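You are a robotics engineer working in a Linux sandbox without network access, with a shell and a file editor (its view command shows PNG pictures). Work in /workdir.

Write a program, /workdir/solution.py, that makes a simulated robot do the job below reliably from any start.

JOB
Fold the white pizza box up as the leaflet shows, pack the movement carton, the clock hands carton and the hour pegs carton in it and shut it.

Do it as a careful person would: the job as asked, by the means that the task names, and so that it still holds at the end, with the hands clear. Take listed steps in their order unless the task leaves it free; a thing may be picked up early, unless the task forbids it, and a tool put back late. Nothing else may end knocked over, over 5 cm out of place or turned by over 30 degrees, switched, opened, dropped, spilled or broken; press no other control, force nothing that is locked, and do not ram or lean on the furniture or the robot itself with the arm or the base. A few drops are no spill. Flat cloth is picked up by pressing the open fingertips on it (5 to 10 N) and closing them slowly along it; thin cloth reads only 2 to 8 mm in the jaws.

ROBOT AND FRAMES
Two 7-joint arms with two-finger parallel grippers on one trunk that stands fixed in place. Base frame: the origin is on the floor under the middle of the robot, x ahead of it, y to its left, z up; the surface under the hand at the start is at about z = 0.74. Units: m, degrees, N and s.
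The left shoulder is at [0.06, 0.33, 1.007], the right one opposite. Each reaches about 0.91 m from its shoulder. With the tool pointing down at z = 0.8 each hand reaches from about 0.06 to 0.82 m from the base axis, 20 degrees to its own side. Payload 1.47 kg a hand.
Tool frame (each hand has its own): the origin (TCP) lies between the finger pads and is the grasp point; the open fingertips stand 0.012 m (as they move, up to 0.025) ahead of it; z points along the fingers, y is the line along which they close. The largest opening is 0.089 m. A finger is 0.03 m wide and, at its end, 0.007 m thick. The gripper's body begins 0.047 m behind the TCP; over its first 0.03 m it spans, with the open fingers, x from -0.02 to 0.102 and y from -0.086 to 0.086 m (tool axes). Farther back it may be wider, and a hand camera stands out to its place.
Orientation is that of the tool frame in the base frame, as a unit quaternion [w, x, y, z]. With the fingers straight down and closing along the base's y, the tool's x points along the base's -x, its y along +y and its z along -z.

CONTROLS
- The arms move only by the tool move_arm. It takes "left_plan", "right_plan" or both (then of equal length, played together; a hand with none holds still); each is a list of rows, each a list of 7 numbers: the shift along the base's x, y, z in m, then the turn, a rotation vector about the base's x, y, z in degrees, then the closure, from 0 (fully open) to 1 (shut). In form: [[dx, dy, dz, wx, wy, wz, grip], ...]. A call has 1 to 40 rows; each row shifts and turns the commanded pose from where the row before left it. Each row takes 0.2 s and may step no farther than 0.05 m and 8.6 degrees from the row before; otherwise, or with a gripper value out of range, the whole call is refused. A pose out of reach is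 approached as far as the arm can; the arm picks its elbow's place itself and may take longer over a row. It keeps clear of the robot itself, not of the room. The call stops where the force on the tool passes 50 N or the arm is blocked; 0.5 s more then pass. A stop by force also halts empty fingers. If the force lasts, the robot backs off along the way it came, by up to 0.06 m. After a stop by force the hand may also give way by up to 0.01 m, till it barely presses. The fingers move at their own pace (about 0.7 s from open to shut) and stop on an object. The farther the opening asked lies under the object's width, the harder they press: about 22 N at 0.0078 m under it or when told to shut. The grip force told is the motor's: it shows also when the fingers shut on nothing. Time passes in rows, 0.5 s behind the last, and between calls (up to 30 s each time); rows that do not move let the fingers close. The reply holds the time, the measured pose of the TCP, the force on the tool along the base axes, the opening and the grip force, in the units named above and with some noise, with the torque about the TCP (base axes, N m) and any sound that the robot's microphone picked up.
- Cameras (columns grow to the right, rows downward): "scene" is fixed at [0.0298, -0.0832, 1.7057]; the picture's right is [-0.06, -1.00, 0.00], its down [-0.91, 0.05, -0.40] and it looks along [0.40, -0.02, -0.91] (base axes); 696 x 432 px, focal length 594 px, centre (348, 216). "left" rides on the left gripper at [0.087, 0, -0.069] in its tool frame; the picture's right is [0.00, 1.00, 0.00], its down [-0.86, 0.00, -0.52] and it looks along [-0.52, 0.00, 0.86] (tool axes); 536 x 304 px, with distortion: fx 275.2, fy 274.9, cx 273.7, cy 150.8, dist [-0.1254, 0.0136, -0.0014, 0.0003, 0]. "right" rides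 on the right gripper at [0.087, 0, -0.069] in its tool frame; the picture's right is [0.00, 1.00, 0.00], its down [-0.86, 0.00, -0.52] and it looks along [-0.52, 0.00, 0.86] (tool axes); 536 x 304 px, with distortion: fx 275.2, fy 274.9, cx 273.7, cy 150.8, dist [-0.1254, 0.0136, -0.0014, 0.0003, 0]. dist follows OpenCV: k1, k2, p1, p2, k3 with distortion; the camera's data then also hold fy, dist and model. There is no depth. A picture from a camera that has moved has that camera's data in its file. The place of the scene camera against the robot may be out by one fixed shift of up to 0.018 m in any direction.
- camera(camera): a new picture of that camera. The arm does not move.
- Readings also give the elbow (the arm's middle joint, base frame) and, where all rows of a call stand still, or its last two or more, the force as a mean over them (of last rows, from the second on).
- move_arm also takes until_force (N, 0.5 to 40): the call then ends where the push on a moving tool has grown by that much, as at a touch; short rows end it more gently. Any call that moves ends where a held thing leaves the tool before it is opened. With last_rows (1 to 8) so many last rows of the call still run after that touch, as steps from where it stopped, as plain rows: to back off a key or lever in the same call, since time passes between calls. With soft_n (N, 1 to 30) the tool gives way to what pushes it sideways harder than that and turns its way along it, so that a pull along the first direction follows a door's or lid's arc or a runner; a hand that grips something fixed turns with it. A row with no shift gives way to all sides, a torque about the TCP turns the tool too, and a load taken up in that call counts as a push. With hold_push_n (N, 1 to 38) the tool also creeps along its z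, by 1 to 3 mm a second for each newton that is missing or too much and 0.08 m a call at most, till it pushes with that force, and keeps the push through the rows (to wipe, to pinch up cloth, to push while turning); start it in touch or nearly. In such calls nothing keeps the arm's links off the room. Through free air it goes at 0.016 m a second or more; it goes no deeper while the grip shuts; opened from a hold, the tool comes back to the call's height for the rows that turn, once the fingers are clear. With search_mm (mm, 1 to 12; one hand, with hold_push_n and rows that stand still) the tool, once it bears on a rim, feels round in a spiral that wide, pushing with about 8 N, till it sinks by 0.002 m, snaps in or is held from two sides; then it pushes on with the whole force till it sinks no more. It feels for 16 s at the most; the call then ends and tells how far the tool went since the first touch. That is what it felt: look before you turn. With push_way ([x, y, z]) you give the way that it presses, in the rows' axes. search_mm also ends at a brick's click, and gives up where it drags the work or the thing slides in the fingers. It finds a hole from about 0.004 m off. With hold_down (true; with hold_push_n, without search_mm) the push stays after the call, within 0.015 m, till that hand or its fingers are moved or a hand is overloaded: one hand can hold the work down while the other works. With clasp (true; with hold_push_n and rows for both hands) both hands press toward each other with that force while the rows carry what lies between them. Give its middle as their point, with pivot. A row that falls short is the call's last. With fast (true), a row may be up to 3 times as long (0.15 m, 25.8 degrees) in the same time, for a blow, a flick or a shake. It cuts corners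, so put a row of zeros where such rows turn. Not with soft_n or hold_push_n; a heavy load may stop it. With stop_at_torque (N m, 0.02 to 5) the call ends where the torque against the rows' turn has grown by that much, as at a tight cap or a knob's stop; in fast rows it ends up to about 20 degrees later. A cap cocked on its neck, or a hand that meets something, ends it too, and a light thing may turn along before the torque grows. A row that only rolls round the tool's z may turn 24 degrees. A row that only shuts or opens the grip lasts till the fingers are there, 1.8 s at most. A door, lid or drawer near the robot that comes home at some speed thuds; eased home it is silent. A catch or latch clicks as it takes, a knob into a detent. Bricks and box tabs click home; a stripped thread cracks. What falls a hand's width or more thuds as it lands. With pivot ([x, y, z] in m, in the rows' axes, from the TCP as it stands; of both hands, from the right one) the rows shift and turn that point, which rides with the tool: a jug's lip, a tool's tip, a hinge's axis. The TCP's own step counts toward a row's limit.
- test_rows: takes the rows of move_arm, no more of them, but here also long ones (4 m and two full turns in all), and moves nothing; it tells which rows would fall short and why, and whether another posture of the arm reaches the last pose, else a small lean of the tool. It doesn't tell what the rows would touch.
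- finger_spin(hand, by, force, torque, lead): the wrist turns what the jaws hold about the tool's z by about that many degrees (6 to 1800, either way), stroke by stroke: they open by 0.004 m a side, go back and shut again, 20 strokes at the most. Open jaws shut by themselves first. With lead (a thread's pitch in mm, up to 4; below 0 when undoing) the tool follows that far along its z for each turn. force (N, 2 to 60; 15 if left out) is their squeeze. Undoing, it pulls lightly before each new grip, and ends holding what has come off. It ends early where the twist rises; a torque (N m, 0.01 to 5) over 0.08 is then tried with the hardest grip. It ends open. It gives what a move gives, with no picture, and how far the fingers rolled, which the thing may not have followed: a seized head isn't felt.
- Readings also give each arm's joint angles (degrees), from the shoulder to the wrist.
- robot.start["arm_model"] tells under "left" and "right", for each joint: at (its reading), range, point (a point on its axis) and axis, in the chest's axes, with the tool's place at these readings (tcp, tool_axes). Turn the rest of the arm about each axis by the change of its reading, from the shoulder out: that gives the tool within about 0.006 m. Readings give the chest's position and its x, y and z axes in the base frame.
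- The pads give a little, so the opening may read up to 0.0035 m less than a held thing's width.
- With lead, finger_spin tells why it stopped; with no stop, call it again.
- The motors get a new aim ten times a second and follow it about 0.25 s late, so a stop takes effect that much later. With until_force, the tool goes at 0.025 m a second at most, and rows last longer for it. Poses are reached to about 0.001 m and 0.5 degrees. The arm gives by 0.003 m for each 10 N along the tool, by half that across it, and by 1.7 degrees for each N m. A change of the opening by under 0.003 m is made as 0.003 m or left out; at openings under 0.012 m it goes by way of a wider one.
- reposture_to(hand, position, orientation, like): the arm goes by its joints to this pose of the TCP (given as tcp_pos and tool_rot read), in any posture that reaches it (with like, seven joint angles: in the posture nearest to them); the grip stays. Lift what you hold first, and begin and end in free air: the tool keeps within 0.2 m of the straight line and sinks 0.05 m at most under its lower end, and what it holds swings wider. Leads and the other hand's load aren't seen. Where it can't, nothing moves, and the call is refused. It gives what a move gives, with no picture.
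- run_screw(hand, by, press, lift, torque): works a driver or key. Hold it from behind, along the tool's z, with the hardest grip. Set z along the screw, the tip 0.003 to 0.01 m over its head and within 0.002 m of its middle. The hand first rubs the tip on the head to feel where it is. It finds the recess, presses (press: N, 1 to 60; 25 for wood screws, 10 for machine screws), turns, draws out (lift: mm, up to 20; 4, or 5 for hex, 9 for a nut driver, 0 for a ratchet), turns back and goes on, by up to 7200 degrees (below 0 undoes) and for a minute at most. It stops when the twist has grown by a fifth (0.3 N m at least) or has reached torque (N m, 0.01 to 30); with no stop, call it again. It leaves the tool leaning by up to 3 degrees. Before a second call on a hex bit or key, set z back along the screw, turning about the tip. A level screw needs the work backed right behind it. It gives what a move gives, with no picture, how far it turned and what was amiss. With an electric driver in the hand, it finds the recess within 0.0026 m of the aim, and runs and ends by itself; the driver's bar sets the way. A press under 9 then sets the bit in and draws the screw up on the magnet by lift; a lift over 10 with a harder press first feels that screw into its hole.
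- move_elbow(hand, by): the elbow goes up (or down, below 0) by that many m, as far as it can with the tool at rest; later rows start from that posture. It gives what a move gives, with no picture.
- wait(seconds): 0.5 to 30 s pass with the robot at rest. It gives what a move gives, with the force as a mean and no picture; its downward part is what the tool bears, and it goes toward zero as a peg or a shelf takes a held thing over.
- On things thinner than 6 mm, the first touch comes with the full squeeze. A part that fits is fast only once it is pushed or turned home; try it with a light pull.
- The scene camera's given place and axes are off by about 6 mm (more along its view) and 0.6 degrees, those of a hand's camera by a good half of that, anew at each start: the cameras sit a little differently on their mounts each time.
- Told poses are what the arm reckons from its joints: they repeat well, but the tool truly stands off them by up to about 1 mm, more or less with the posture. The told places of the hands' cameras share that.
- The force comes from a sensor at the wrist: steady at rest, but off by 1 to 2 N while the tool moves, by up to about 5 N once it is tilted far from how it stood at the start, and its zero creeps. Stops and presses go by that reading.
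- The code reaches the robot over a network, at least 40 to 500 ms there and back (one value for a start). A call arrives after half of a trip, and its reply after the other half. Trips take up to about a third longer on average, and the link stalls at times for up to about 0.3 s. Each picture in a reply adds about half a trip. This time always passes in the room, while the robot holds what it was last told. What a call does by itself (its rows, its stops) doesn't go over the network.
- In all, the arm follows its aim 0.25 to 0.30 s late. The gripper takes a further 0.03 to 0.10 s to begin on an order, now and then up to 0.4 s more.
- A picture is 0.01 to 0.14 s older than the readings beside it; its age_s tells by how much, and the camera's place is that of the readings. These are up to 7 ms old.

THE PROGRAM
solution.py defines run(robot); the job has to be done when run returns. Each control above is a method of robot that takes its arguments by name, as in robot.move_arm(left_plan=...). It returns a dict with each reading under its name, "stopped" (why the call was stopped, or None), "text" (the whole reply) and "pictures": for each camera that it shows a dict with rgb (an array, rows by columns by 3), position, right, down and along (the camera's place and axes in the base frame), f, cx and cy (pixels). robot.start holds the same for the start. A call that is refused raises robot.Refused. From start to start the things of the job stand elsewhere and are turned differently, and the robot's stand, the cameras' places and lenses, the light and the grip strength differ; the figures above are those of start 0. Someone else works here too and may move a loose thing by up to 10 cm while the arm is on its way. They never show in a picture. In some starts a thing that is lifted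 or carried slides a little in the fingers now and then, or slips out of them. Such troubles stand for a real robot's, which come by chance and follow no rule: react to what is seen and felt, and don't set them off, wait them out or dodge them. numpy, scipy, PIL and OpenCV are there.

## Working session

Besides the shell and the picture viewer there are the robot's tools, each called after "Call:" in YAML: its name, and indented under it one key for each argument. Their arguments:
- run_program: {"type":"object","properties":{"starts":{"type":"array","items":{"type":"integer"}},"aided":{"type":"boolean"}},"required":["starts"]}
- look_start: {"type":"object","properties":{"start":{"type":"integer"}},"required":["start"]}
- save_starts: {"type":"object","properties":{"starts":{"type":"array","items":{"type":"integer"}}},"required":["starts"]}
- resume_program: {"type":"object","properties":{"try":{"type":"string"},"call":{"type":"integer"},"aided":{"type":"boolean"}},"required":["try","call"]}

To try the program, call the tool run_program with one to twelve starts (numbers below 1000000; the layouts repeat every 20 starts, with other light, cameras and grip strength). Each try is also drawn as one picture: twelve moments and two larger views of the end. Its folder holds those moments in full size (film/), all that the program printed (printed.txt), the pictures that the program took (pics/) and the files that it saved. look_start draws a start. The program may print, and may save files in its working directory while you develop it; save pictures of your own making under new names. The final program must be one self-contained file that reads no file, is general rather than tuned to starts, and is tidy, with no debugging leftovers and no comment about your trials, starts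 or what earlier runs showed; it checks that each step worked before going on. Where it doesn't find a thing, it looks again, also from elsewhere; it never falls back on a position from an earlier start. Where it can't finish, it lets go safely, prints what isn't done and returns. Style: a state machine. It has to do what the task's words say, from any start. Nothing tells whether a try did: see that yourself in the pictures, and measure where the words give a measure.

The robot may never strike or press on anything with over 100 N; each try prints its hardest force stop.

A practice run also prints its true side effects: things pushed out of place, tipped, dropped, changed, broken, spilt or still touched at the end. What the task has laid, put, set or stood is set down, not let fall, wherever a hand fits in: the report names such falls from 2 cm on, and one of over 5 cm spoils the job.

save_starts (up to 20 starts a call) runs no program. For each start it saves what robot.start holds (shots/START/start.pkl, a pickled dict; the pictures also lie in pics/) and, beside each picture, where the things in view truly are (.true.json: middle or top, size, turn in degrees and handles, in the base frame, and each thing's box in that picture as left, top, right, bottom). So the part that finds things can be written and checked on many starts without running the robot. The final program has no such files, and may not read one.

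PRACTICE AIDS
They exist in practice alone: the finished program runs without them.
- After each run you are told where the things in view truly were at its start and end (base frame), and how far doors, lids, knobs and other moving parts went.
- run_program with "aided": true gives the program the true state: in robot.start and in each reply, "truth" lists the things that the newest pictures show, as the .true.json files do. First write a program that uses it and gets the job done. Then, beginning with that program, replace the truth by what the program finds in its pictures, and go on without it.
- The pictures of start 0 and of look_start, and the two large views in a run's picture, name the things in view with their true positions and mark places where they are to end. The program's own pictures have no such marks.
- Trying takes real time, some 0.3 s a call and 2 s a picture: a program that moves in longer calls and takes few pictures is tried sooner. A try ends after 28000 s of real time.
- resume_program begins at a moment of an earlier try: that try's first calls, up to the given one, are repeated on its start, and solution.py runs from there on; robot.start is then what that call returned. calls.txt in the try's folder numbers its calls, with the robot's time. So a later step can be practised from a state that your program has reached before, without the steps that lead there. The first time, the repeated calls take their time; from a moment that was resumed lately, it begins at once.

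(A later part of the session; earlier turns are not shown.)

```bash
cd /workdir; ls; ls src dev; wc -l src/*; ls runs | tail -20
```

```text
dev
pics
runs
shots
solution.py
src
start0
v
dev:
base.py
build.py
comp.py
e1.py
e2.py
e3.py
e4.py
ed.py
edges.json
geo0.py
hook.py
last.sh
lib.py
log.sh
mk.sh
mock.py
ops.py
plan.py
poses.json
rect.py
relook.py
sheet.py
top.py
v1.py
v2.py
x_a.py
x_gap.py
x_scoop.py

src:
a_geometry.py
b_box.py
c_arm.py
d_vision.py
e_scene.py
f_hand.py
g_plan.py
h_folds.py
i_job.py
  119 src/a_geometry.py
  117 src/b_box.py
   54 src/c_arm.py
  209 src/d_vision.py
  161 src/e_scene.py
  175 src/f_hand.py
  169 src/g_plan.py
  316 src/h_folds.py
  458 src/i_job.py
 1778 total
064_start14
064_start19
064_start2
064_start5
064_start9
065_start0
066_start0
067_start0
068_start0
068_start2
068_start6
068_start7
069_start0
069_start2
069_start7
070_start0
071_start0
071_start11
071_start7
072_start7
```

```bash
cd /workdir; cat src/a_geometry.py src/b_box.py
```

```text
"""Fold the pizza box as its leaflet shows, pack the three cartons in it and shut it.

Lengths are in mm, angles in degrees, forces in N. World axes are the robot's base axes with
z = 0 on the table. Box axes start under the middle of the box's base: x points to the far
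side, y to the front wall. A place is (x, y, yaw) on the table.
"""
import itertools
import math
import re
from collections import namedtuple

import cv2
import numpy as np
from scipy.optimize import least_squares
from scipy.spatial.transform import Rotation

X, Y, Z = np.eye(3)
TABLE = np.array([0.0, 0.0, 740.0])
FULL_OPENING = 88.8


class Trouble(Exception):
    """A step did not go as meant; the hands back off and look again."""


# ---------------------------------------------------------------- geometry

def vec(*values):
    return np.array(values, float)


def unit(a):
    return a / (np.linalg.norm(a, axis=-1, keepdims=True) + 1e-12)


def dot(a, b):
    return np.sum(a * b, axis=-1)


def cos(angle):
    return math.cos(math.radians(angle))


def sin(angle):
    return math.sin(math.radians(angle))


def wrap(angle, period=360):
    return (angle + period / 2) % period - period / 2


def heading(angle):
    return vec(cos(angle), sin(angle), 0)


def ramp(x, xs, ys):
    return float(np.interp(x, xs, ys))


def turn(axis, angle):
    """Rotation matrix about a unit axis."""
    k = np.array([[0, -axis[2], axis[1]], [axis[2], 0, -axis[0]], [-axis[1], axis[0], 0]])
    return np.eye(3) + sin(angle) * k + (1 - cos(angle)) * k @ k


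def turn_by(rotation_vector):
    return turn(unit(rotation_vector), np.linalg.norm(rotation_vector))


def turn_of(matrix):
    return Rotation.from_matrix(matrix).as_rotvec(degrees=True)


def to_world(place, points):
    return points @ turn(Z, place[2]).T + vec(place[0], place[1], 0)


def to_local(place, points):
    return (points - vec(place[0], place[1], 0)) @ turn(Z, place[2])


def finger_reach(opening):
    """How far the fingertips stand ahead of the TCP: the fingers swing on 55 mm links."""
    return np.sqrt(55 ** 2 - (opening / 2 - 9) ** 2) - 29.9


def tool_axes(camera, toward=X, lean=0):
    """Fingers down with the camera on the given side, then the wrist leant toward a side."""
    upright = np.column_stack([camera, np.cross(-Z, camera), -Z])
    return turn(np.cross(Z, toward), lean) @ upright


class Pose(namedtuple("Pose", "tcp axes opening")):
    """Where a hand is aimed, and how wide its fingers are asked to be."""

    @classmethod
    def of_tip(cls, at, axes, opening, point=(0, 0, 0)):
        """The pose that puts a point of the fingertips' plane (tool axes) at a spot."""
        return cls(vec(*at) - axes @ (vec(*point) + Z * finger_reach(opening)), axes, opening)

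    def tip(self, point=(0, 0, 0)):
        return self.tcp + self.axes @ (vec(*point) + Z * finger_reach(self.opening))

    def shifted(self, by):
        return self._replace(tcp=self.tcp + by)

    def opened(self, opening):
        return self._replace(opening=opening)

    def turned(self, rotation, point):
        return Pose.of_tip(self.tip(point), rotation @ self.axes, self.opening, point)

    def in_world(self, place):
        return Pose(to_world(place, self.tcp), turn(Z, place[2]) @ self.axes, self.opening)

    def in_local(self, place):
        return Pose(to_local(place, self.tcp), turn(Z, -place[2]) @ self.axes, self.opening)


# ---------------------------------------------------------------- the box's shape

HALF_CARD = 1.5
Panel = namedtuple("Panel", "parent hinge out outline cuts")


def make_panels():
    """Panels of the flat blank, parents first. An outline is convex; its first edge is the
    hinge, and cuts lists the edges that are cut rather than creased."""
    panels = {}

    def add(name, parent, out, outline, cuts):
        points = np.array([(x, y, HALF_CARD) for x, y in outline])
        panels[name] = Panel(parent, (points[0] + points[1]) / 2, out, points, cuts)

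    def strip(y0, half0, y1, half1):
        return [(-half0, y0), (half0, y0), (half1, y1), (-half1, y1)]

    add("base", None, Y, strip(-91.6, 96.5, 91.5, 96.5), ())
    add("front wall", "base", Y, strip(91.5, 96.5, 140.5, 96.5), (1, 3))
    add("wall top", "front wall", Y, strip(140.5, 94.3, 147.6, 94.3), ())
    add("inner wall", "wall top", Y, strip(147.6, 93.8, 192.8, 91), (1, 2, 3))
    add("back wall", "base", -Y, strip(-91.6, 96.5, -140.7, 96.5), (1, 3))
    add("lid", "back wall", -Y, strip(-140.7, 92, -314, 92), ())
    add("flap", "lid", -Y, strip(-314, 86, -354, 75), (1, 2, 3))
    for side, s in (("far", 1), ("near", -1)):
        def mirrored(*outline):
            return [(s * x, y) for x, y in outline]
        add(f"{side} side", "base", s * X,
            mirrored((96.5, -88), (96.5, 88), (145.5, 88), (145.5, -88)), (2,))
        add(f"{side} front ear", f"{side} side", Y,
            mirrored((99, 88), (143.4, 88), (143.4, 129), (134, 146.7), (99, 146.7)), (1, 2, 3, 4))
        add(f"{side} back ear", f"{side} side", -Y,
            mirrored((99, -88), (143.4, -88), (143.4, -129), (134, -146.7), (99, -146.7)),
            (1, 2, 3, 4))
        add(f"{side} wing", "lid", s * X,
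            mirrored((92, -148), (92, -307), (131.4, -292), (131.4, -191), (120, -170), (107, -155)),
            (1, 2, 3, 4, 5))
    return panels


PANELS = make_panels()
NAMES = list(PANELS)


def outline_tables():
    """Each panel's edges as half planes, and evenly spread sample points along them."""
    most = max(len(panel.outline) for panel in PANELS.values())
    normals, limits = np.zeros((len(NAMES), most, 3)), np.full((len(NAMES), most), 1e6)
    samples = []
    for i, panel in enumerate(PANELS.values()):
        for k, (a, b) in enumerate(zip(panel.outline, np.roll(panel.outline, -1, 0))):
            out = unit(np.cross(b - a, Z))
            out *= np.sign(out @ (a - panel.outline.mean(0)))
            normals[i, k], limits[i, k] = out, out @ a
            count = int(np.linalg.norm(b - a) / 6)
            samples += [(i, a + (b - a) * j / count, out, k in panel.cuts) for j in range(1, count)]
    panels, points, outs, cuts = map(np.array, zip(*samples))
    tabs = (points[:, 1] > 192) & (abs(abs(points[:, 0]) - 53) < 17)
    return normals, limits, panels, points + np.outer(tabs, 3.2 * Y), outs, cuts


EDGE_NORMALS, EDGE_LIMITS, SAMPLE_PANEL, SAMPLE_POINT, SAMPLE_OUT, SAMPLE_CUT = outline_tables()


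class Box:
    """The box as it is believed to be: its place and the angle of each crease."""

    def __init__(self, place, angles=None):
        self.place = vec(*place)
        self.angles = dict.fromkeys(NAMES[1:], 0.0) | (angles or {})

    def but(self, angles=(), place=None):
        return Box(self.place if place is None else place, self.angles | dict(angles))

    def frames(self):
        """Per panel, the turn and shift that take flat blank coordinates to the world."""
        frames = {"base": (turn(Z, self.place[2]), vec(*self.place[:2], 0))}
        for name, angle in self.angles.items():
            panel = PANELS[name]
            axes, origin = frames[panel.parent]
            fold = turn(np.cross(panel.out, Z), angle)
            frames[name] = (axes @ fold, origin + axes @ (panel.hinge - fold @ panel.hinge))
        return tuple(map(np.array, zip(*frames.values())))

    def points(self, panels=SAMPLE_PANEL, flat=SAMPLE_POINT):
        axes, origins = self.frames()
        return np.einsum("nij,nj->ni", axes[panels], flat) + origins[panels]

    def differs_from(self, other):
        gaps = np.linalg.norm(self.points() - other.points(), axis=1)
        return np.sum(gaps > 12) > 5

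    def outlines(self):
        return [panel.outline @ axes.T + origin
                for panel, axes, origin in zip(PANELS.values(), *self.frames())]

    def hits(self, eye, targets, grow=0.0):
        """For each ray and panel, how far beyond its target the ray meets the panel (or inf)."""
        axes, origins = self.frames()
        start = np.einsum("pji,pj->pi", axes, eye - origins)[:, None]
        ways = unit(targets - eye) @ axes
        far = (HALF_CARD - start[..., 2]) / (ways[..., 2] + 1e-9)
        spots = start + far[..., None] * ways
        inside = (spots @ EDGE_NORMALS.transpose(0, 2, 1) < EDGE_LIMITS[:, None] + grow).all(-1)
        return np.where(inside & (far > 0), far - np.linalg.norm(targets - eye, axis=1), np.inf).T

    def distance(self, points):
        """Roughly how far each point is from the nearest panel that stands up."""
        axes, origins = self.frames()
        standing = [outline[:, 2].max() > 12 for outline in self.outlines()]
        flat = (points.reshape(1, -1, 3) - origins[:, None]) @ axes
        beside = (flat @ EDGE_NORMALS.transpose(0, 2, 1) - EDGE_LIMITS[:, None]).max(-1).clip(0)
        gaps = np.hypot(beside, flat[..., 2] - HALF_CARD)[standing]
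        return gaps.min(0, initial=1e3).reshape(points.shape[:-1])
```

```bash
cd /workdir; cat src/h_folds.py
```

```text
# ---------------------------------------------------------------- folding motions, in box axes
#
# A flap is taken off the table by the pad of one open finger: the pad's corner presses on the
# cut edge, rolls it up by friction, and the other corner is twisted under it. `side` (1 or -1)
# says at which end of the crease the hand's camera is.

FINGER_HALF, FINGER_THICK = 15, 7
SET_SHARE = 0.64  # the share of a further bend that a crease keeps
Scoop = namedtuple("Scoop", "force down opening lean twist roll back")
FLAP_SCOOP = Scoop(force=9, down=4.5, opening=FULL_OPENING, lean=3.5, twist=5, roll=7, back=3)
STRIP_SCOOP = Scoop(force=7, down=1, opening=62, lean=8, twist=8, roll=11, back=4)


def pad_at(spot, axes, opening, way, corner=0):
    """The end of the pad of the finger that stands toward way, at a spot."""
    return Pose.of_tip(spot, axes, opening, (corner, np.sign(axes[:, 1] @ way) * opening / 2, 0))


def back_at(spot, axes, way, offset=FINGER_THICK):
    """The end of the shut fingers' back that faces way, at a spot."""
    return Pose.of_tip(spot, axes, 0, (0, np.sign(axes[:, 1] @ way) * offset, 0))


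class Flap(namedtuple("Flap", "hinge out length side")):
    """A part of the blank that lies on the table beyond a crease, and how the hand meets it."""

    @property
    def crease(self):
        return np.cross(Z, self.out)

    def along(self, angle):
        return self.out * cos(angle) + Z * sin(angle)

    def underside(self, angle, reach):
        return self.hinge + HALF_CARD * (Z + self.along(angle - 90)) + reach * self.along(angle)

    def axes(self, lean, twist=0, roll=0):
        return turn(Z, twist) @ turn(self.out, roll) @ tool_axes(self.side * self.crease, self.out, lean)

    def corner(self, which, opening):
        return self.side * vec(which * FINGER_HALF, opening / 2, 0)

    def contact(self, angle, lean, overlap):
        """Where the fingertips are when they bear on the flap, overlapping it by so much."""
        if angle < 90 - lean:
            return self.underside(angle, self.length) + overlap * self.axes(lean)[:, 2]
        return self.underside(angle, self.length - overlap)

    def ready_pose(self, scoop):
        spot = self.hinge + FINGER_HALF * self.crease + (self.length + 5) * self.out
        return Pose.of_tip(spot, self.axes(scoop.lean, scoop.twist), scoop.opening, self.corner(1, scoop.opening))

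    def under_pose(self, edge, scoop, lean, depth, share):
        """The pad's leading corner under an edge; share is how much of the roll is left."""
        axes = self.axes(lean, -scoop.back * share, scoop.roll * share)
        return Pose.of_tip(edge + depth * axes[:, 2] - FINGER_HALF * self.crease, axes, scoop.opening,
                           self.corner(-1, scoop.opening))

    def arc_pose(self, angle, lean=12):
        overlap = ramp(angle, (36, 90 - lean), (6, 11))
        opening = ramp(angle, (70, 115), (FLAP_SCOOP.opening, 27))
        return pad_at(self.contact(angle, lean, overlap), self.axes(lean), opening, self.out)

    def press_pose(self, angle):
        return back_at(self.contact(angle, 0, 8), self.axes(0), -self.out)

    def pressed_angle(self, hand):
        tip = hand.pose.tip((0, -self.side * FINGER_THICK, 0)) - self.hinge - HALF_CARD * Z
        out, up = tip @ self.out, tip[2]
        return math.degrees(math.atan2(up, out) + math.asin(HALF_CARD / math.hypot(up, out))) % 360


def get_under(hand, flap, scoop, path):
    """Scoop the flap's edge off the table and lead it along the path, pushing on it."""
    ready, push = flap.ready_pose(scoop), -scoop.force * flap.out
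    first, second = flap.corner(1, scoop.opening), flap.corner(-1, scoop.opening)
    hand.move([ready.shifted(62 * Z)])
    hand.lower_to(ready.shifted(5 * Z))
    hand.touch_down(ready, force=2, step=2)
    sunk = hand.aim.shifted(-Z * max(0, hand.give(scoop.down * Z - push)[2]))
    hand.move([sunk] * 6, push=push)
    rolls, twists = np.linspace(0, 1, round(scoop.roll / 1.8) + 1)[1:], np.linspace(0, 1, scoop.back + 1)[1:]
    aim = hand.aim
    hand.move([aim.turned(turn(flap.out, scoop.roll * s), second).shifted(Z * s * scoop.roll / 22)
               for s in rolls], push=push)
    aim = hand.aim
    hand.move([aim.turned(turn(Z, -(scoop.twist + scoop.back) * s), first) for s in twists], push=push)
    hand.move(path, start=path[0], push=push)
    if hand.force @ flap.out < 2 or abs((hand.pose.tcp - path[-1].tcp) @ flap.out) > 9:
        raise Trouble("the edge slipped off the finger")


def lift_flap(hand, flap, scoop, top):
    """Take a flat flap off the table and bend it up to top degrees."""
    first = math.degrees(3.2 / flap.length)
    get_under(hand, flap, scoop, [
        flap.under_pose(flap.underside(angle, flap.length), scoop, ramp(angle, (first, 22), (scoop.lean, 12)),
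                        ramp(angle, (first, 36), (3, 6)), ramp(angle, (first, 30), (1, 0)))
        for angle in np.linspace(first, 36, 11)])
    hand.move([flap.arc_pose(angle).shifted(hand.give(ramp(angle, (36, 125), (6, 4.5)) * flap.along(angle + 90)))
               for angle in np.linspace(36, top, 10)[1:]])
    hand.job.call("wait", seconds=1)
    hand.shift(15 * flap.out + 45 * Z)


def overbend(hand, flap, goal, most):
    """Bend a raised flap on to goal degrees, with at most so much force, and let it spring back."""
    hand.move([raised(flap.press_pose(15), 75)])
    hand.lower_to(flap.press_pose(15))
    hand.move([flap.press_pose(angle) for angle in np.linspace(15, min(135, goal), 9)[1:]])
    for _ in range(7):
        angle = flap.pressed_angle(hand)
        if angle > goal - 1.5 or hand.force[2] > most:
            break
        hand.shift(flap.press_pose(min(goal + 1, angle + 9)).tcp - hand.pose.tcp, step=3)
    inward = flap.along(flap.pressed_angle(hand) + 90)
    if hand.force @ inward < -7:
        hand.move([hand.pose.shifted(hand.give(7 * inward)).opened(0)])
    hand.job.call("wait", seconds=4)
    reached = flap.pressed_angle(hand)
    hand.shift(60 * Z, step=12)
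    return reached


class Ear(namedtuple("Ear", "across end camera")):
    """An ear of a standing side: across points to that side, end to the ear."""

    def pose(self, angle):
        """The shut fingers behind the ear. They rise as it turns, to carry it over the floor's slots."""
        along = self.end * cos(angle) - self.across * sin(angle)
        inward = -self.across * cos(angle) - self.end * sin(angle)
        axes = tool_axes(self.camera)
        depth = FINGER_HALF * abs(inward @ axes[:, 0]) + FINGER_THICK * abs(inward @ axes[:, 1]) + HALF_CARD
        spot = 96.5 * self.across + 88 * self.end + 36 * along - depth * inward
        return Pose.of_tip(spot + Z * ramp(angle, (50, 115), (7, 23)), axes, 0)


def turn_ear_in(hand, ear, start, top):
    hand.move([raised(ear.pose(start), 62)])
    hand.lower_to(ear.pose(start))
    if hand.move([ear.pose(angle) for angle in np.linspace(start, top, 16)[1:]], until_force=7):
        raise Trouble("the ear is caught")
    hand.job.call("wait", seconds=3)
    hand.move([ear.pose(angle) for angle in np.linspace(top, 70, 5)[1:]] + [raised(ear.pose(70), 75)])


class Strip(Flap):
    """The front wall, its top and the inner wall. `wall` is the front wall's angle, `knee` the
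    sum of the two folds at its top."""

    def inner_wall(self, wall, top, knee, reach):
        return (self.hinge + HALF_CARD * (Z + self.along(wall + knee - 90)) + 49 * self.along(wall)
                + 7.1 * self.along(wall + top) + reach * self.along(wall + knee))

    def end(self, wall, knee, back=0):
        return self.inner_wall(wall, knee - min(knee / 2, 12), knee, 45 - back)

    def knee_pose(self, wall, knee, lean, overlap):
        axes = self.axes(lean)
        spot = self.end(wall, knee) + overlap * axes[:, 2] if wall + knee < 90 - lean else self.end(wall, knee, overlap)
        return pad_at(spot, axes, STRIP_SCOOP.opening, Y)

    def curl_pose(self, wall, knee):
        top, lean = min(knee - 10, 90), ramp(knee, (110, 170), (0, -12))
        spot = (self.inner_wall(wall, top, knee, 36) if wall + knee > 90
                else self.inner_wall(wall, top, knee, 45) - 9 * Z)
        return back_at(spot, self.axes(lean), -Y, ramp(wall + knee + lean, (176, 184), (7, -7)))

    def wall_pose(self, wall, opening):
        overlap = ramp(wall, (50, 89), (8, 5))
        return pad_at(self._replace(length=49).contact(wall, 15, overlap), self.axes(15), opening, Y)

    def jaw_pose(self, knee, lean, most_top=82):
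        """One pad behind the upright front wall, the other on the inner wall."""
        axes = self.axes(lean)
        spot, across = self.inner_wall(90, min(0.65 * knee, most_top), knee, 36), self.side * axes[:, 1]
        opening = (93.3 - spot[1]) / across[1] if lean >= 0 else (vec(0, 93.3, 50) - spot) @ across
        return pad_at(spot, axes, opening, -Y)


def crease_strip(hand, strip, scoop):
    """Take the flat strip off the table so that the folds at the wall's top give first."""
    get_under(hand, strip, scoop, [
        strip.under_pose(strip.end(11 - 10 * s, 14 - 8 * s), scoop, 5 + 3 * s, 6 - 1.5 * s, s)
        for s in np.linspace(1, 0, 7)])
    stations = np.array([(11, 14, 5, 6), (16, 25, 2, 6), (20, 37, 0, 6), (23, 50, -3, 7),
                         (32, 65, -3, 10), (55, 55, 0, 12), (88, 48, 0, 12)], float)
    hand.move([strip.knee_pose(*between) for a, b in zip(stations, stations[1:])
               for between in np.linspace(a, b, 4)[1:]])
    hand.job.call("wait", seconds=1.5)
    hand.move([strip.knee_pose(wall, knee, 0, 12) for wall, knee in ((75, 40), (60, 30), (45, 22))])
    hand.shift(vec(0, 20, 40))


def curl_strip(hand, strip):
    """Push the front wall up against the ears and curl the inner wall over them."""
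    hand.move([Pose.of_tip((0, 175, height), strip.axes(0), 0) for height in (130, 65)])
    hand.move([strip.curl_pose(wall, ramp(wall, (40, 80), (25, 42))) for wall in np.linspace(42, 89, 8)])
    hand.move([strip.curl_pose(89, knee) for knee in np.linspace(42, 174, 28)[1:]])
    hand.job.call("wait", seconds=3)
    hand.shift(-20 * Y)
    hand.shift(90 * Z)


def roll_strip(hand, strip):
    """Stand the curled strip up and squeeze the inner wall down past the floor."""
    hand.move([strip.wall_pose(38, 67).shifted(70 * Z), strip.wall_pose(38, 67)])
    hand.move([strip.wall_pose(wall, 67) for wall in np.linspace(46, 89, 8)]
              + [strip.wall_pose(89, opening) for opening in (59, 52, 46, 46)])
    hand.move([strip.jaw_pose(knee, ramp(knee, (90, 125, 155), (15, 5, -12))) for knee in np.linspace(90, 155, 17)[1:]])
    hand.move([strip.jaw_pose(165, -12, 72)] * 3)
    pinch = strip.jaw_pose(180, -12, 72).opened(0)
    hand.move([pinch] * 3)
    hand.job.call("wait", seconds=1.5)
    hand.move([pinch.shifted(-6 * Z)] * 2)
    hand.move([pinch.shifted(-3 * Z).opened(36)] * 2)
    hand.shift(vec(0, -5, 80))


def lock_strip(hand, strip):
    """Pinch the doubled wall at its foot and press it home. Gives how thick and high it was."""
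    def astride(height, opening):
        return Pose.of_tip((0, 88.5, height), strip.axes(-4), opening)

    hand.move([astride(70, 31)])
    hand.lower_to(astride(9, 31))
    hand.move([astride(9, 0)] * 4)
    thickness = hand.now.opening
    hand.move([astride(9, 31)] * 2)
    hand.shift(70 * Z)
    hand.move([Pose.of_tip((0, 85, height), strip.axes(0), 0) for height in (80, 80, 80, 64)])
    hand.touch_down(Pose.of_tip((0, 85, 55), strip.axes(0), 0))
    hand.move([hand.aim] * 10, push=-28 * Z)
    height = hand.pose.tip()[2]
    hand.shift(70 * Z)
    return thickness, height


# The lid. `back` is the back wall's angle, `lid` and `flap` those of the next two creases, and
# `lift` the lid's angle to the table while both back creases give.

LID_LENGTH = 174.8


def lid_way(angle):
    return vec(0, -cos(angle), sin(angle))


def lid_point(back, lid, reach, outside=HALF_CARD):
    return (vec(0, -91.6, HALF_CARD) + 49.1 * lid_way(back) + reach * lid_way(back + lid)
            + outside * lid_way(back + lid - 90))


def flap_point(back, lid, flap, reach):
    angle = back + lid + flap
    return lid_point(back, lid, 173.3, 0) + reach * lid_way(angle) + HALF_CARD * lid_way(angle - 90)


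def back_and_lid(lift):
    lid = max(min(0.43 * lift, 14), lift - 90)
    return lift - lid, lid


def hook_pose(camera, lift, flap, lean=None):
    """The outer pad under the half raised flap."""
    lean = ramp(lift, (0, 35), (32, 5)) if lean is None else lean
    return pad_at(flap_point(*back_and_lid(lift), flap + 5, 22), tool_axes(camera, -Y, lean), 60, -Y)


def shove_pose(back, lid, lean, overlap):
    """The shut fingers' narrow side behind the lid's free edge."""
    axes = tool_axes(-Y, -Y, lean)
    spot = (lid_point(back, lid, LID_LENGTH) + overlap * axes[:, 2] if back + lid < 90 - lean
            else lid_point(back, lid, LID_LENGTH - overlap))
    return Pose.of_tip(spot, axes, 0, (-FINGER_HALF, 0, 0))


def raise_pose(lift):
    return shove_pose(*back_and_lid(lift), ramp(lift, (40, 90), (42, 30)), ramp(lift, (20, 70, 127), (16, 20, 25)))


def lower_pose(lid):
    return shove_pose(90, lid, 32, LID_LENGTH - 90 / sin(lid))


def stop_pose(y, z):
    """Open fingers as a stop behind the back wall."""
    return Pose.of_tip((0, y, z), tool_axes(-Y, -Y, 12), 80, (-FINGER_HALF, 0, 0))


def tuck_pose(camera, lid, flap, opening=56):
    """One pad on the flap, the other finger on the lid."""
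    spot = flap_point(90, lid, flap, 24)
    spans = spot - np.array([lid_point(90, lid, reach) for reach in np.linspace(60, 170, 221)])
    span = spans[abs(np.linalg.norm(spans, axis=1) - opening).argmin()]
    lean = min(-12, math.degrees(math.atan2(span[2], span[1])))
    return pad_at(spot, tool_axes(camera, -Y, lean), opening, Y)


def catch_pose(camera, flap):
    return pad_at(flap_point(90, 68, flap, 24), tool_axes(camera, -Y, -15), 50, Y)


def hook_lid(hand, camera, flap):
    """Lift the flat lid by its flap till the back creases give, and let it down again."""
    under = hook_pose(camera, 0, flap)
    hand.move([under.shifted(vec(0, -18, 70))])
    hand.lower_to(under.shifted(-18 * Y))
    hand.move([under], step=6)
    hand.move([hook_pose(camera, lift, flap) for lift in np.linspace(0, 100, 22)[1:]])
    hand.job.call("wait", seconds=3)
    hand.move([hook_pose(camera, lift, flap, 5) for lift in np.linspace(100, 40, 8)[1:]])
    hand.shift(60 * Z)
    hand.shift(-130 * Y)
```

```bash
cd /workdir; head -c 29000 src/i_job.py
```

```text
# ---------------------------------------------------------------- both hands at the box

class Job:
    """The robot, and all that is believed about the things on the table."""

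    def __init__(self, robot):
        self.robot, self.reply = robot, robot.start
        self.box = self.around = None
        self.guesses = []
        self.cartons = {}
        self.lost = False
        self.tries = 1
        self.hands = [Hand(self, "left"), Hand(self, "right")]
        self.planner = Planner(self)

    def call(self, method, **arguments):
        self.reply = getattr(self.robot, method)(**arguments)
        return self.reply

    def rest_pose(self, hand):
        return Pose.of_tip((330, 500 * hand.side, 220), tool_axes(heading(32 * hand.side)), 0)

    def fly(self, goals):
        goals = {hand: goal for hand, goal in goals.items() if not hand.is_near(goal)}
        for hand, poses in self.planner.routes(goals):
            hand.play(poses, step=48, swing=8.4)

    def high_views(self):
        views = []
        for x, lean in ((340, 20), (380, 0), (430, -20)):
            self.fly({hand: Pose.of_tip((x, 210 * hand.side, 310), tool_axes(heading(190 * hand.side), X, lean), 0)
                      for hand in self.hands})
            views += [hand.view() for hand in self.hands]
        return views

    def view_pose(self, hand, spot, camera):
        """A pose over a spot in the world, or as near as the arm gets; camera counts from the
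        arm's own direction."""
        bearing, far = hand.bearing(spot), np.clip(np.linalg.norm((spot - hand.shoulder)[:2]), 300, 640)
        tip = (*(hand.shoulder + far * heading(bearing))[:2], spot[2])
        return Pose.of_tip(tip, tool_axes(heading(bearing + camera)), 0)

    def read(self, views):
        """Bring the belief about the box up to date. Guesses are kept till views decide them."""
        box, lead = read_box(views, self.box, self.guesses)
        self.lost = box is None
        if self.lost:
            raise Trouble("the box is not where it was")
        self.box, self.guesses = box, self.guesses if lead < 4 else []
        return views

    def look(self, *hands):
        return self.read([hand.view() for hand in hands])

    def inspect(self, hand):
        """Look at the box; while creases stay in doubt, look at them from other sides too."""
        views, start = self.look(hand), hand.now
        for swing in (80, -80, 40, -40, 130, -130):
            if self.guesses and len(views) < 3:
                spot = self.box.outlines()[NAMES.index(next(iter(self.guesses[0])))].mean(0)
                camera = math.degrees(math.atan2(start.axes[1, 0], start.axes[0, 0])) + swing
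                pose = Pose.of_tip((*spot[:2], max(spot[2] + 90, 140)), tool_axes(heading(camera)), hand.opening)
                if self.planner.clearance(hand, pose) > 5:
                    self.fly({hand: pose})
                    views = self.read(views + [hand.view()])
        self.guesses = []

    def find_again(self):
        views = self.high_views()
        self.box = find_box(views, self.box) or self.box
        self.read(views)

    def slide_box(self, place):
        """Press on the card with open fingers and slide the box to a place."""
        choices = [Choice(hand, [Pose.of_tip((0, y, 3), tool_axes(camera, toward, lean), 80)], lean / 4, None)
                   for hand in self.hands for y in (-40, -120, -180) for camera in (X, Y, -X, -Y)
                   for toward, lean in ((X, 0), (camera, 20), (-camera, 20))]
        choices = [c for c in choices if self.is_free(c.poses[0], [self.box])]
        margins = self.planner.margins_of(choices, np.array([self.box.place, place])).min(0)
        hand, (pose,), *_ = choices[np.argmax(margins.clip(max=AMPLE) - [c.cost for c in choices])]
        self.fly({other: self.rest_pose(other) for other in self.hands if other is not hand})
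        self.fly({hand: withdrawn(pose).in_world(self.box.place)})
        self.look(hand)
        hand.come_down_on(pose)
        hand.move([hand.aim] * 2, push=-10 * Z)
        start, change = hand.aim, place - self.box.place
        change[2] = wrap(change[2])
        hand.play([start.in_world(self.box.place + share * change) for share in np.linspace(0, 1, 6)[1:]],
                  step=12, swing=4, hold_push_n=10, push_way=[0, 0, -1])
        self.box = self.box.but(place=place)
        hand.lift_off()
        self.look(hand)

    def is_free(self, pose, boxes):
        """Whether a hand at a pose in box axes keeps off all that stands up and all that is packed."""
        balls = arm_balls(*pose, pose.tcp, pose.tcp)[:HAND]
        packed = [carton for carton in CARTONS if carton.name in self.cartons and is_packed(self, carton)]
        return (all((box.but(place=(0, 0, 0)).distance(balls) - RADII[:HAND]).min() > 9 for box in boxes)
                and not (packed and pose.tip()[1] > -95))

    def works(self, ways, poses_of):
        """Each hand with each way to do a piece of work."""
        return [Choice(hand, [raised(poses[0]), *poses], 0, way)
                for way in ways for poses in [poses_of(way)] for hand in self.hands]

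    def holds(self, spots, passing):
        """Each way to hold the box down at one of the spots while creases pass these angles."""
        boxes = [self.box] + [self.box.but(angles) for angles in passing]
        choices = []
        for (rank, spot), way, lean, side in itertools.product(enumerate(spots), range(0, 360, 30), (12, 24, 35), (1, -1)):
            pose = Pose.of_tip((*spot, 3 + lean / 12), tool_axes(heading(way + 90 * side), heading(way), lean), 0)
            if self.is_free(pose, boxes):
                choices += [Choice(hand, [withdrawn(pose), pose], lean / 8 + rank / 2, None) for hand in self.hands]
        return choices

    def arrange(self, works, holds):
        """Plan a piece of work, and slide the box to where it can be done."""
        for _ in range(4):
            plan = self.planner.best(works, holds)
            if plan.margin < -15:
                break
            if plan.place is self.box.place:
                return plan
            self.slide_box(plan.place)
        raise Trouble("there is no room to work")

    def prepare(self, works, holds, force):
        """Hold the box down with one hand and bring the other over its work."""
        plan = self.arrange(works, holds)
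        self.fly({choice.hand: choice.poses[0].in_world(self.box.place) for choice in (plan.hold, plan.work)})
        self.look(*self.hands)
        if np.linalg.norm((self.box.place - plan.place)[:2]) > 25:
            raise Trouble("the box has moved")
        plan.hold.hand.hold(plan.hold.poses[1], force)
        self.inspect(plan.work.hand)
        self.fly({plan.work.hand: plan.work.poses[0].in_world(self.box.place)})
        return plan.work.hand, plan.work.detail

    def let_go(self):
        for hand in self.hands:
            if hand.holding:
                hand.lift_off()

    def back_off(self):
        """Take both hands off the work, the holding one last. One that is hemmed in goes again."""
        for hand in 2 * sorted(self.hands, key=lambda hand: hand.holding):
            try:
                hand.retreat()
            except (Trouble, self.robot.Refused) as trouble:
                print(f"backing off: {trouble}")


# ---------------------------------------------------------------- the steps
#
# Each step does its work, looks at the result and says whether it is good. It may be entered
# again at any time, and then goes on from what it sees.

def spread(name, low, high):
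    return [{name: angle} for angle in range(low, high + 1, 4)]


def survey(job):
    """Find the blank and all around it, and calibrate the hand cameras on the blank's outline."""
    job.box = job.around = None
    for hand in job.hands:
        hand.mount[:] = 0
    high = job.high_views()
    job.box = find_box(high, Box((0, 0, 0)))
    if job.box is None:
        return False
    job.around, low = Surroundings(high, job.box), []
    for camera in (90, -90):
        job.fly({hand: job.view_pose(hand, to_world(job.box.place, vec(0, y, 150)), camera * hand.side)
                 for hand, y in zip(job.hands, (120, -240))})
        low += [hand.view() for hand in job.hands]
    views = high + low
    job.box = fit_box(views, job.box, {}, (14, 10, 7, 4, 2.5, 2.5), mounts=[hand.mount for hand in job.hands])[0]
    job.around = Surroundings(high, job.box)
    for carton in CARTONS:
        sighting = find_carton(views, carton, (12,))
        if sighting:
            job.cartons[carton.name] = sighting
    return all(share_seen(group, job.box) > 0.55 for group in (high, low[0::2], low[1::2]))


def raise_flap(job, name, hinge, out, length, spots, goal, most):
    """Crease a side, a wing or the lid's flap till it rests at about the goal angle."""
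    def poses(flap):
        return [flap.ready_pose(FLAP_SCOOP), flap.arc_pose(50), flap.arc_pose(100), flap.press_pose(15),
                flap.press_pose(150 if most else 80)]

    def check():
        hand.move([raised(flap.press_pose(15))])
        job.inspect(hand)
        job.fly({hand: raised(flap.press_pose(15)).in_world(job.box.place)})

    ears = [ear for ear, panel in PANELS.items() if panel.parent == name]
    guesses = [guess | dict.fromkeys(ears, bend) for guess in spread(name, 0, 120) for bend in ((0, -15, -30) if ears else (0,))]
    hand, flap = job.prepare(job.works([Flap(hinge, out, length, side) for side in (1, -1)], poses),
                             job.holds(spots, [{name: angle} for angle in (60, 100, 125, 155)]), 30)
    bent = 100
    if job.box.angles[name] < 25:
        job.guesses = guesses
        lift_flap(hand, flap, FLAP_SCOOP._replace(force=7 + 1.5 * job.tries), bent)
        check()
    for _ in range(3):
        if not 25 < job.box.angles[name] < goal - 4:
            break
        job.guesses = guesses
        bent = overbend(hand, flap, min(bent + (goal - job.box.angles[name]) / SET_SHARE, 168), most)
        check()
    return job.box.angles[name] > goal - 7


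def raise_side(job, side, out):
    spots = [(x * out[0], y) for y in (0, 35, -35) for x in (0, -20, -40)]
    return raise_flap(job, f"{side} side", 96.5 * out, out, 49.1, spots, 88, 30)


def raise_wing(job, side, out):
    spots = [(x * out[0], y) for y in (-215, -180) for x in (-35, 0)]
    return raise_flap(job, f"{side} wing", 92 * out - 247 * Y, out, 39.4, spots, 95, 15)


def raise_lid_flap(job):
    return raise_flap(job, "flap", -314 * Y, -Y, 40, [(0, -200), (0, -175), (0, -155)], 45, 15)


def fold_ear(job, name, across, end):
    spots = [(x * across[0], y * end[1]) for x, y in ((0, -20), (0, -50), (-40, -50))]
    hand, ear = job.prepare(
        job.works([Ear(across, end, camera) for camera in (X, Y, -X, -Y)],
                  lambda ear: [ear.pose(angle) for angle in (-55, 20, 90, 155)]),
        job.holds(spots, [{name: angle} for angle in (90, 125, 155)]), 18)
    if job.box.angles[name] < 78:
        job.guesses = spread(name, -30, 120)
        turn_ear_in(hand, ear, job.box.angles[name] - 28, min(150 + 5 * job.tries, 165))
        hand.move([raised(ear.pose(45))])
        job.inspect(hand)
    return job.box.angles[name] > 74


def strip_angles(wall, top, inner):
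    return {"front wall": wall, "wall top": top, "inner wall": inner}


def fold_front_wall(job):
    """Raise the front wall, roll the inner wall over the ears and lock its tabs in the floor."""
    def poses(strip):
        return [strip.ready_pose(STRIP_SCOOP), strip.knee_pose(88, 48, 0, 12), strip.curl_pose(89, 174),
                strip.wall_pose(46, 67), strip.jaw_pose(90, 15), strip.jaw_pose(180, -12, 72)]

    def knee():
        return job.box.angles["wall top"] + job.box.angles["inner wall"]

    def work(motion, *arguments):
        job.guesses = guesses
        outcome = motion(hand, strip, *arguments)
        over = Pose.of_tip((0, 130, 150), strip.axes(0), hand.opening)
        hand.move([over])
        job.inspect(hand)
        job.fly({hand: over.in_world(job.box.place)})
        return outcome

    guesses = ([strip_angles(0, 0, 0), strip_angles(89, 92, 87), strip_angles(89, 70, 104)]
               + [strip_angles(wall, knee * 0.6, knee * 0.4) for wall in range(10, 91, 8) for knee in range(0, 151, 15)])
    hand, strip = job.prepare(job.works([Strip(91.5 * Y, Y, 101.1, side) for side in (-1, 1)], poses),
                              job.holds([(0, -55), (35, -50), (-35, -50)], []), 30)
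    if job.box.angles["front wall"] < 25:
        work(crease_strip, STRIP_SCOOP._replace(force=5 + 2 * job.tries))
    if job.box.angles["front wall"] > 25 and knee() < 65:
        work(curl_strip)
    if 65 <= knee() < 155:
        work(roll_strip)
    if knee() < 155:
        return False
    thickness, height = work(lock_strip)
    return thickness < 13 and height < 52.5 and job.box.angles["front wall"] > 85


def is_packed(job, carton):
    x, y, yaw = job.cartons[carton.name].place
    off = to_local(carton.spot, to_local(job.box.place, vec(x, y, 0)))
    askew = wrap(yaw - job.box.place[2] - carton.spot[2], 90 if carton.size[0] == carton.size[1] else 180)
    return abs(off[0]) < 12 and abs(off[1]) < 7 and abs(askew) < 10


def grip_pose(carton, place, height, spare):
    return Pose.of_tip((*place[:2], height), tool_axes(heading(place[2])), carton.size[1] + spare)


def pack(job, carton):
    """Take a carton from where it lies and set it down at its spot in the box."""
    def quarters(place):
        return [place + vec(0, 0, angle) for angle in range(0, 360, 90 if carton.size[0] == carton.size[1] else 180)]

    if carton.name not in job.cartons:
        sighting = find_carton(job.high_views(), carton)
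        if sighting is None:
            return False
        job.cartons[carton.name] = sighting
    picks = [Choice(hand, [grip_pose(carton, place, height, 16) for height in (HOVER, 12)], 0, place)
             for hand in job.hands for place in quarters(job.cartons[carton.name].place)]
    pick = max(picks, key=lambda pick: job.planner.reach(pick.hand, pick.poses))
    hand = pick.hand
    plan = job.arrange([Choice(hand, [grip_pose(carton, spot, height, 12) for height in (HOVER, 5)], 0, spot)
                        for spot in quarters(carton.spot)], [])
    job.fly({other: job.rest_pose(other) for other in job.hands if other is not hand})
    job.fly({hand: plan.work.poses[0].in_world(job.box.place)})
    job.look(hand)
    job.fly({hand: pick.poses[0]})
    views = [hand.view()]

    def sight(floors):
        sighting = find_carton(views, carton, floors)
        if sighting is None:
            job.cartons.pop(carton.name, None)
            raise Trouble(f"the {carton.name} is not where it was")
        job.cartons[carton.name] = sighting
        return min(quarters(sighting.place), key=lambda place: abs(wrap(place[2] - pick.detail[2])))

    place = sight((0, 12))
    hand.play([grip_pose(carton, place, height, 16) for height in (HOVER, 60)])
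    if not hand.play([grip_pose(carton, place, -4, 16)], step=4, until_force=3) or hand.now.tip()[2] > 17:
        raise Trouble(f"the fingers did not get down beside the {carton.name}")
    floor = hand.now.tip()[2]
    place = sight((floor,))
    grip = grip_pose(carton, place, floor + 2.5, -3)
    hand.play([grip.opened(carton.size[1] + 16)] + [grip] * 4)
    if abs(hand.now.opening - carton.size[1]) > 5 or hand.reading("grasp_force") < 4:
        raise Trouble(f"the fingers missed the {carton.name}")
    over = grip_pose(carton, plan.work.detail, 68, -3)
    goal = over.in_world(job.box.place)
    del job.cartons[carton.name]
    hand.play([raised(grip, 68)] + sweep(raised(grip, 68), goal, hand.roll() - arm_posture(hand.shoulder, *goal[:2])[2]),
              carrying=True)
    hand.move([over.shifted(-48 * Z)], step=8, until_force=3, carrying=True)
    hand.shift(-22 * Z, step=3, until_force=2, carrying=True)
    if hand.pose.tip()[2] > 16:
        raise Trouble(f"the {carton.name} came down on something")
    hand.move([hand.aim.opened(carton.size[1] + 12)] * 3)
    hand.move([raised(hand.aim)])
    views = job.look(hand)
    sight((3,))
    return is_packed(job, carton)


def floor_holds(job):
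    """Ways to hold the packed box down by its floor, between the cartons."""
    return [Choice(job.hands[0], [withdrawn(pose), pose], cost, None)
            for camera, cost in ((Y, 0), (X, 4), (-X, 4))
            for pose in [Pose.of_tip((-22, 55, 4.5), tool_axes(camera, Y, 18), 0)]]


def lid_guesses():
    return [{"back wall": back, "lid": lid} for back in range(0, 91, 5) for lid in (0, 8)]


def crease_back_wall(job):
    flap = job.box.angles["flap"]
    works = job.works((X, -X), lambda camera: [hook_pose(camera, lift, flap) for lift in (0, 35, 70, 100)])
    hand, camera = job.prepare(works, floor_holds(job), 14)
    if job.box.angles["back wall"] < 20:
        job.guesses = lid_guesses()
        hook_lid(hand, camera, flap)
        job.inspect(hand)
    return job.box.angles["back wall"] > 20


def shut_lid(job):
    """One hand pushes the lid over and then backs the box; the other tucks the flap in."""
    front, back = job.hands
    ready = Pose.of_tip((0, -380, 170), tool_axes(-Y, -Y, 42), 0)
    job.prepare([Choice(back, [ready, raise_pose(24), raise_pose(127), stop_pose(-94, 7)], 0, None)], floor_holds(job), 14)
    lift = job.box.angles["back wall"] - 10
    back.move([shove_pose(*back_and_lid(lift), 42, -25)])
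    back.move([raise_pose(lift)], step=20)
    back.move([raise_pose(angle) for angle in np.linspace(lift, 127, 22)[1:]])
    front.shift(vec(0, 22, 68), step=20)
    job.box = job.box.but({"back wall": 90, "lid": 35})
    job.guesses = spread("lid", 24, 84)
    park = Pose.of_tip((0, 200, 200), tool_axes(X, Y, 15), 50)
    front.move(sweep(front.aim, park, 0))
    job.look(front)
    back.move([lower_pose(lid) for lid in np.linspace(37, 68, 12)[1:]], step=10)
    job.guesses = spread("lid", 24, 84)
    job.look(front)
    flap = job.box.angles["flap"]
    front.move([catch_pose(X, flap).shifted(25 * Z)])
    front.move([catch_pose(X, flap + 5)], step=6)
    back.shift(vec(0, -20, 20), step=10)
    back.move([stop_pose(-135, 80), stop_pose(-118, 8)])
    back.move([stop_pose(-94, 7)], step=5)
    stations = np.array([(68, flap + 3), (70.5, 78), (73, 100), (75, 120), (80, 118)])
    front.move([tuck_pose(X, *between) for a, b in zip(stations, stations[1:]) for between in np.linspace(a, b, 5)[1:]])
    front.shift(vec(0, 16, 3), step=4)
    front.shift(60 * Z, step=10)
    front.move([Pose.of_tip((0, 55, height), tool_axes(X), 0) for height in (150, 88)])
    front.move([Pose.of_tip((0, 60, 52), tool_axes(X), 0)], step=4)
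    job.call("wait", seconds=3)
    front.shift(120 * Z, step=20)
    back.shift(vec(0, -40, 60))
    job.box = job.box.but({"back wall": 88, "lid": 92, "flap": 88})
    job.guesses = spread("lid", 60, 96)
    job.look(front)
    return job.box.angles["back wall"] + job.box.angles["lid"] > 176


def rest(job):
    job.fly({hand: job.rest_pose(hand) for hand in job.hands})
    return True


# ---------------------------------------------------------------- the state machine

State = namedtuple("State", "name step arguments")
SIDES, ENDS = (("near", -X), ("far", X)), (("front", Y), ("back", -Y))
STATES = [
    State("find the things", survey, ()),
    *(State(f"raise the {side} side", raise_side, (side, out)) for side, out in SIDES),
    *(State(f"turn in the {side} {end} ear", fold_ear, (f"{side} {end} ear", across, way))
      for end, way in ENDS for side, across in SIDES),
    State("fold and lock the front wall", fold_front_wall, ()),
    *(State(f"raise the {side} wing", raise_wing, (side, out)) for side, out in SIDES),
    State("raise the lid's flap", raise_lid_flap, ()),
    *(State(f"pack the {carton.name}", pack, (carton,)) for carton in CARTONS),
    State("crease the back wall", crease_back_wall, ()),
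    State("shut the lid", shut_lid, ()),
    State("take the hands away", rest, ()),
]
MOST_TRIES = 5


def attempt(job, state):
    """Run a state once. True if it reached its goal; either way the hands end off the box."""
    try:
        if job.lost:
            job.find_again()
        done = state.step(job, *state.arguments)
        job.let_go()
        return done
    except (Trouble, job.robot.Refused) as trouble:
        print(f"{state.name}: {trouble}")
        job.back_off()
        return False


def run(robot):
    job, index = Job(robot), 0
    while index < len(STATES) and job.tries <= MOST_TRIES:
        if attempt(job, STATES[index]):
            index, job.tries, job.planner.wariness = index + 1, 1, 0
        else:
            job.tries += 1
    if index < len(STATES):
        print("Not done:", ", ".join(state.name for state in STATES[index:]))
    else:
        print("The box is folded, packed and shut.")
```

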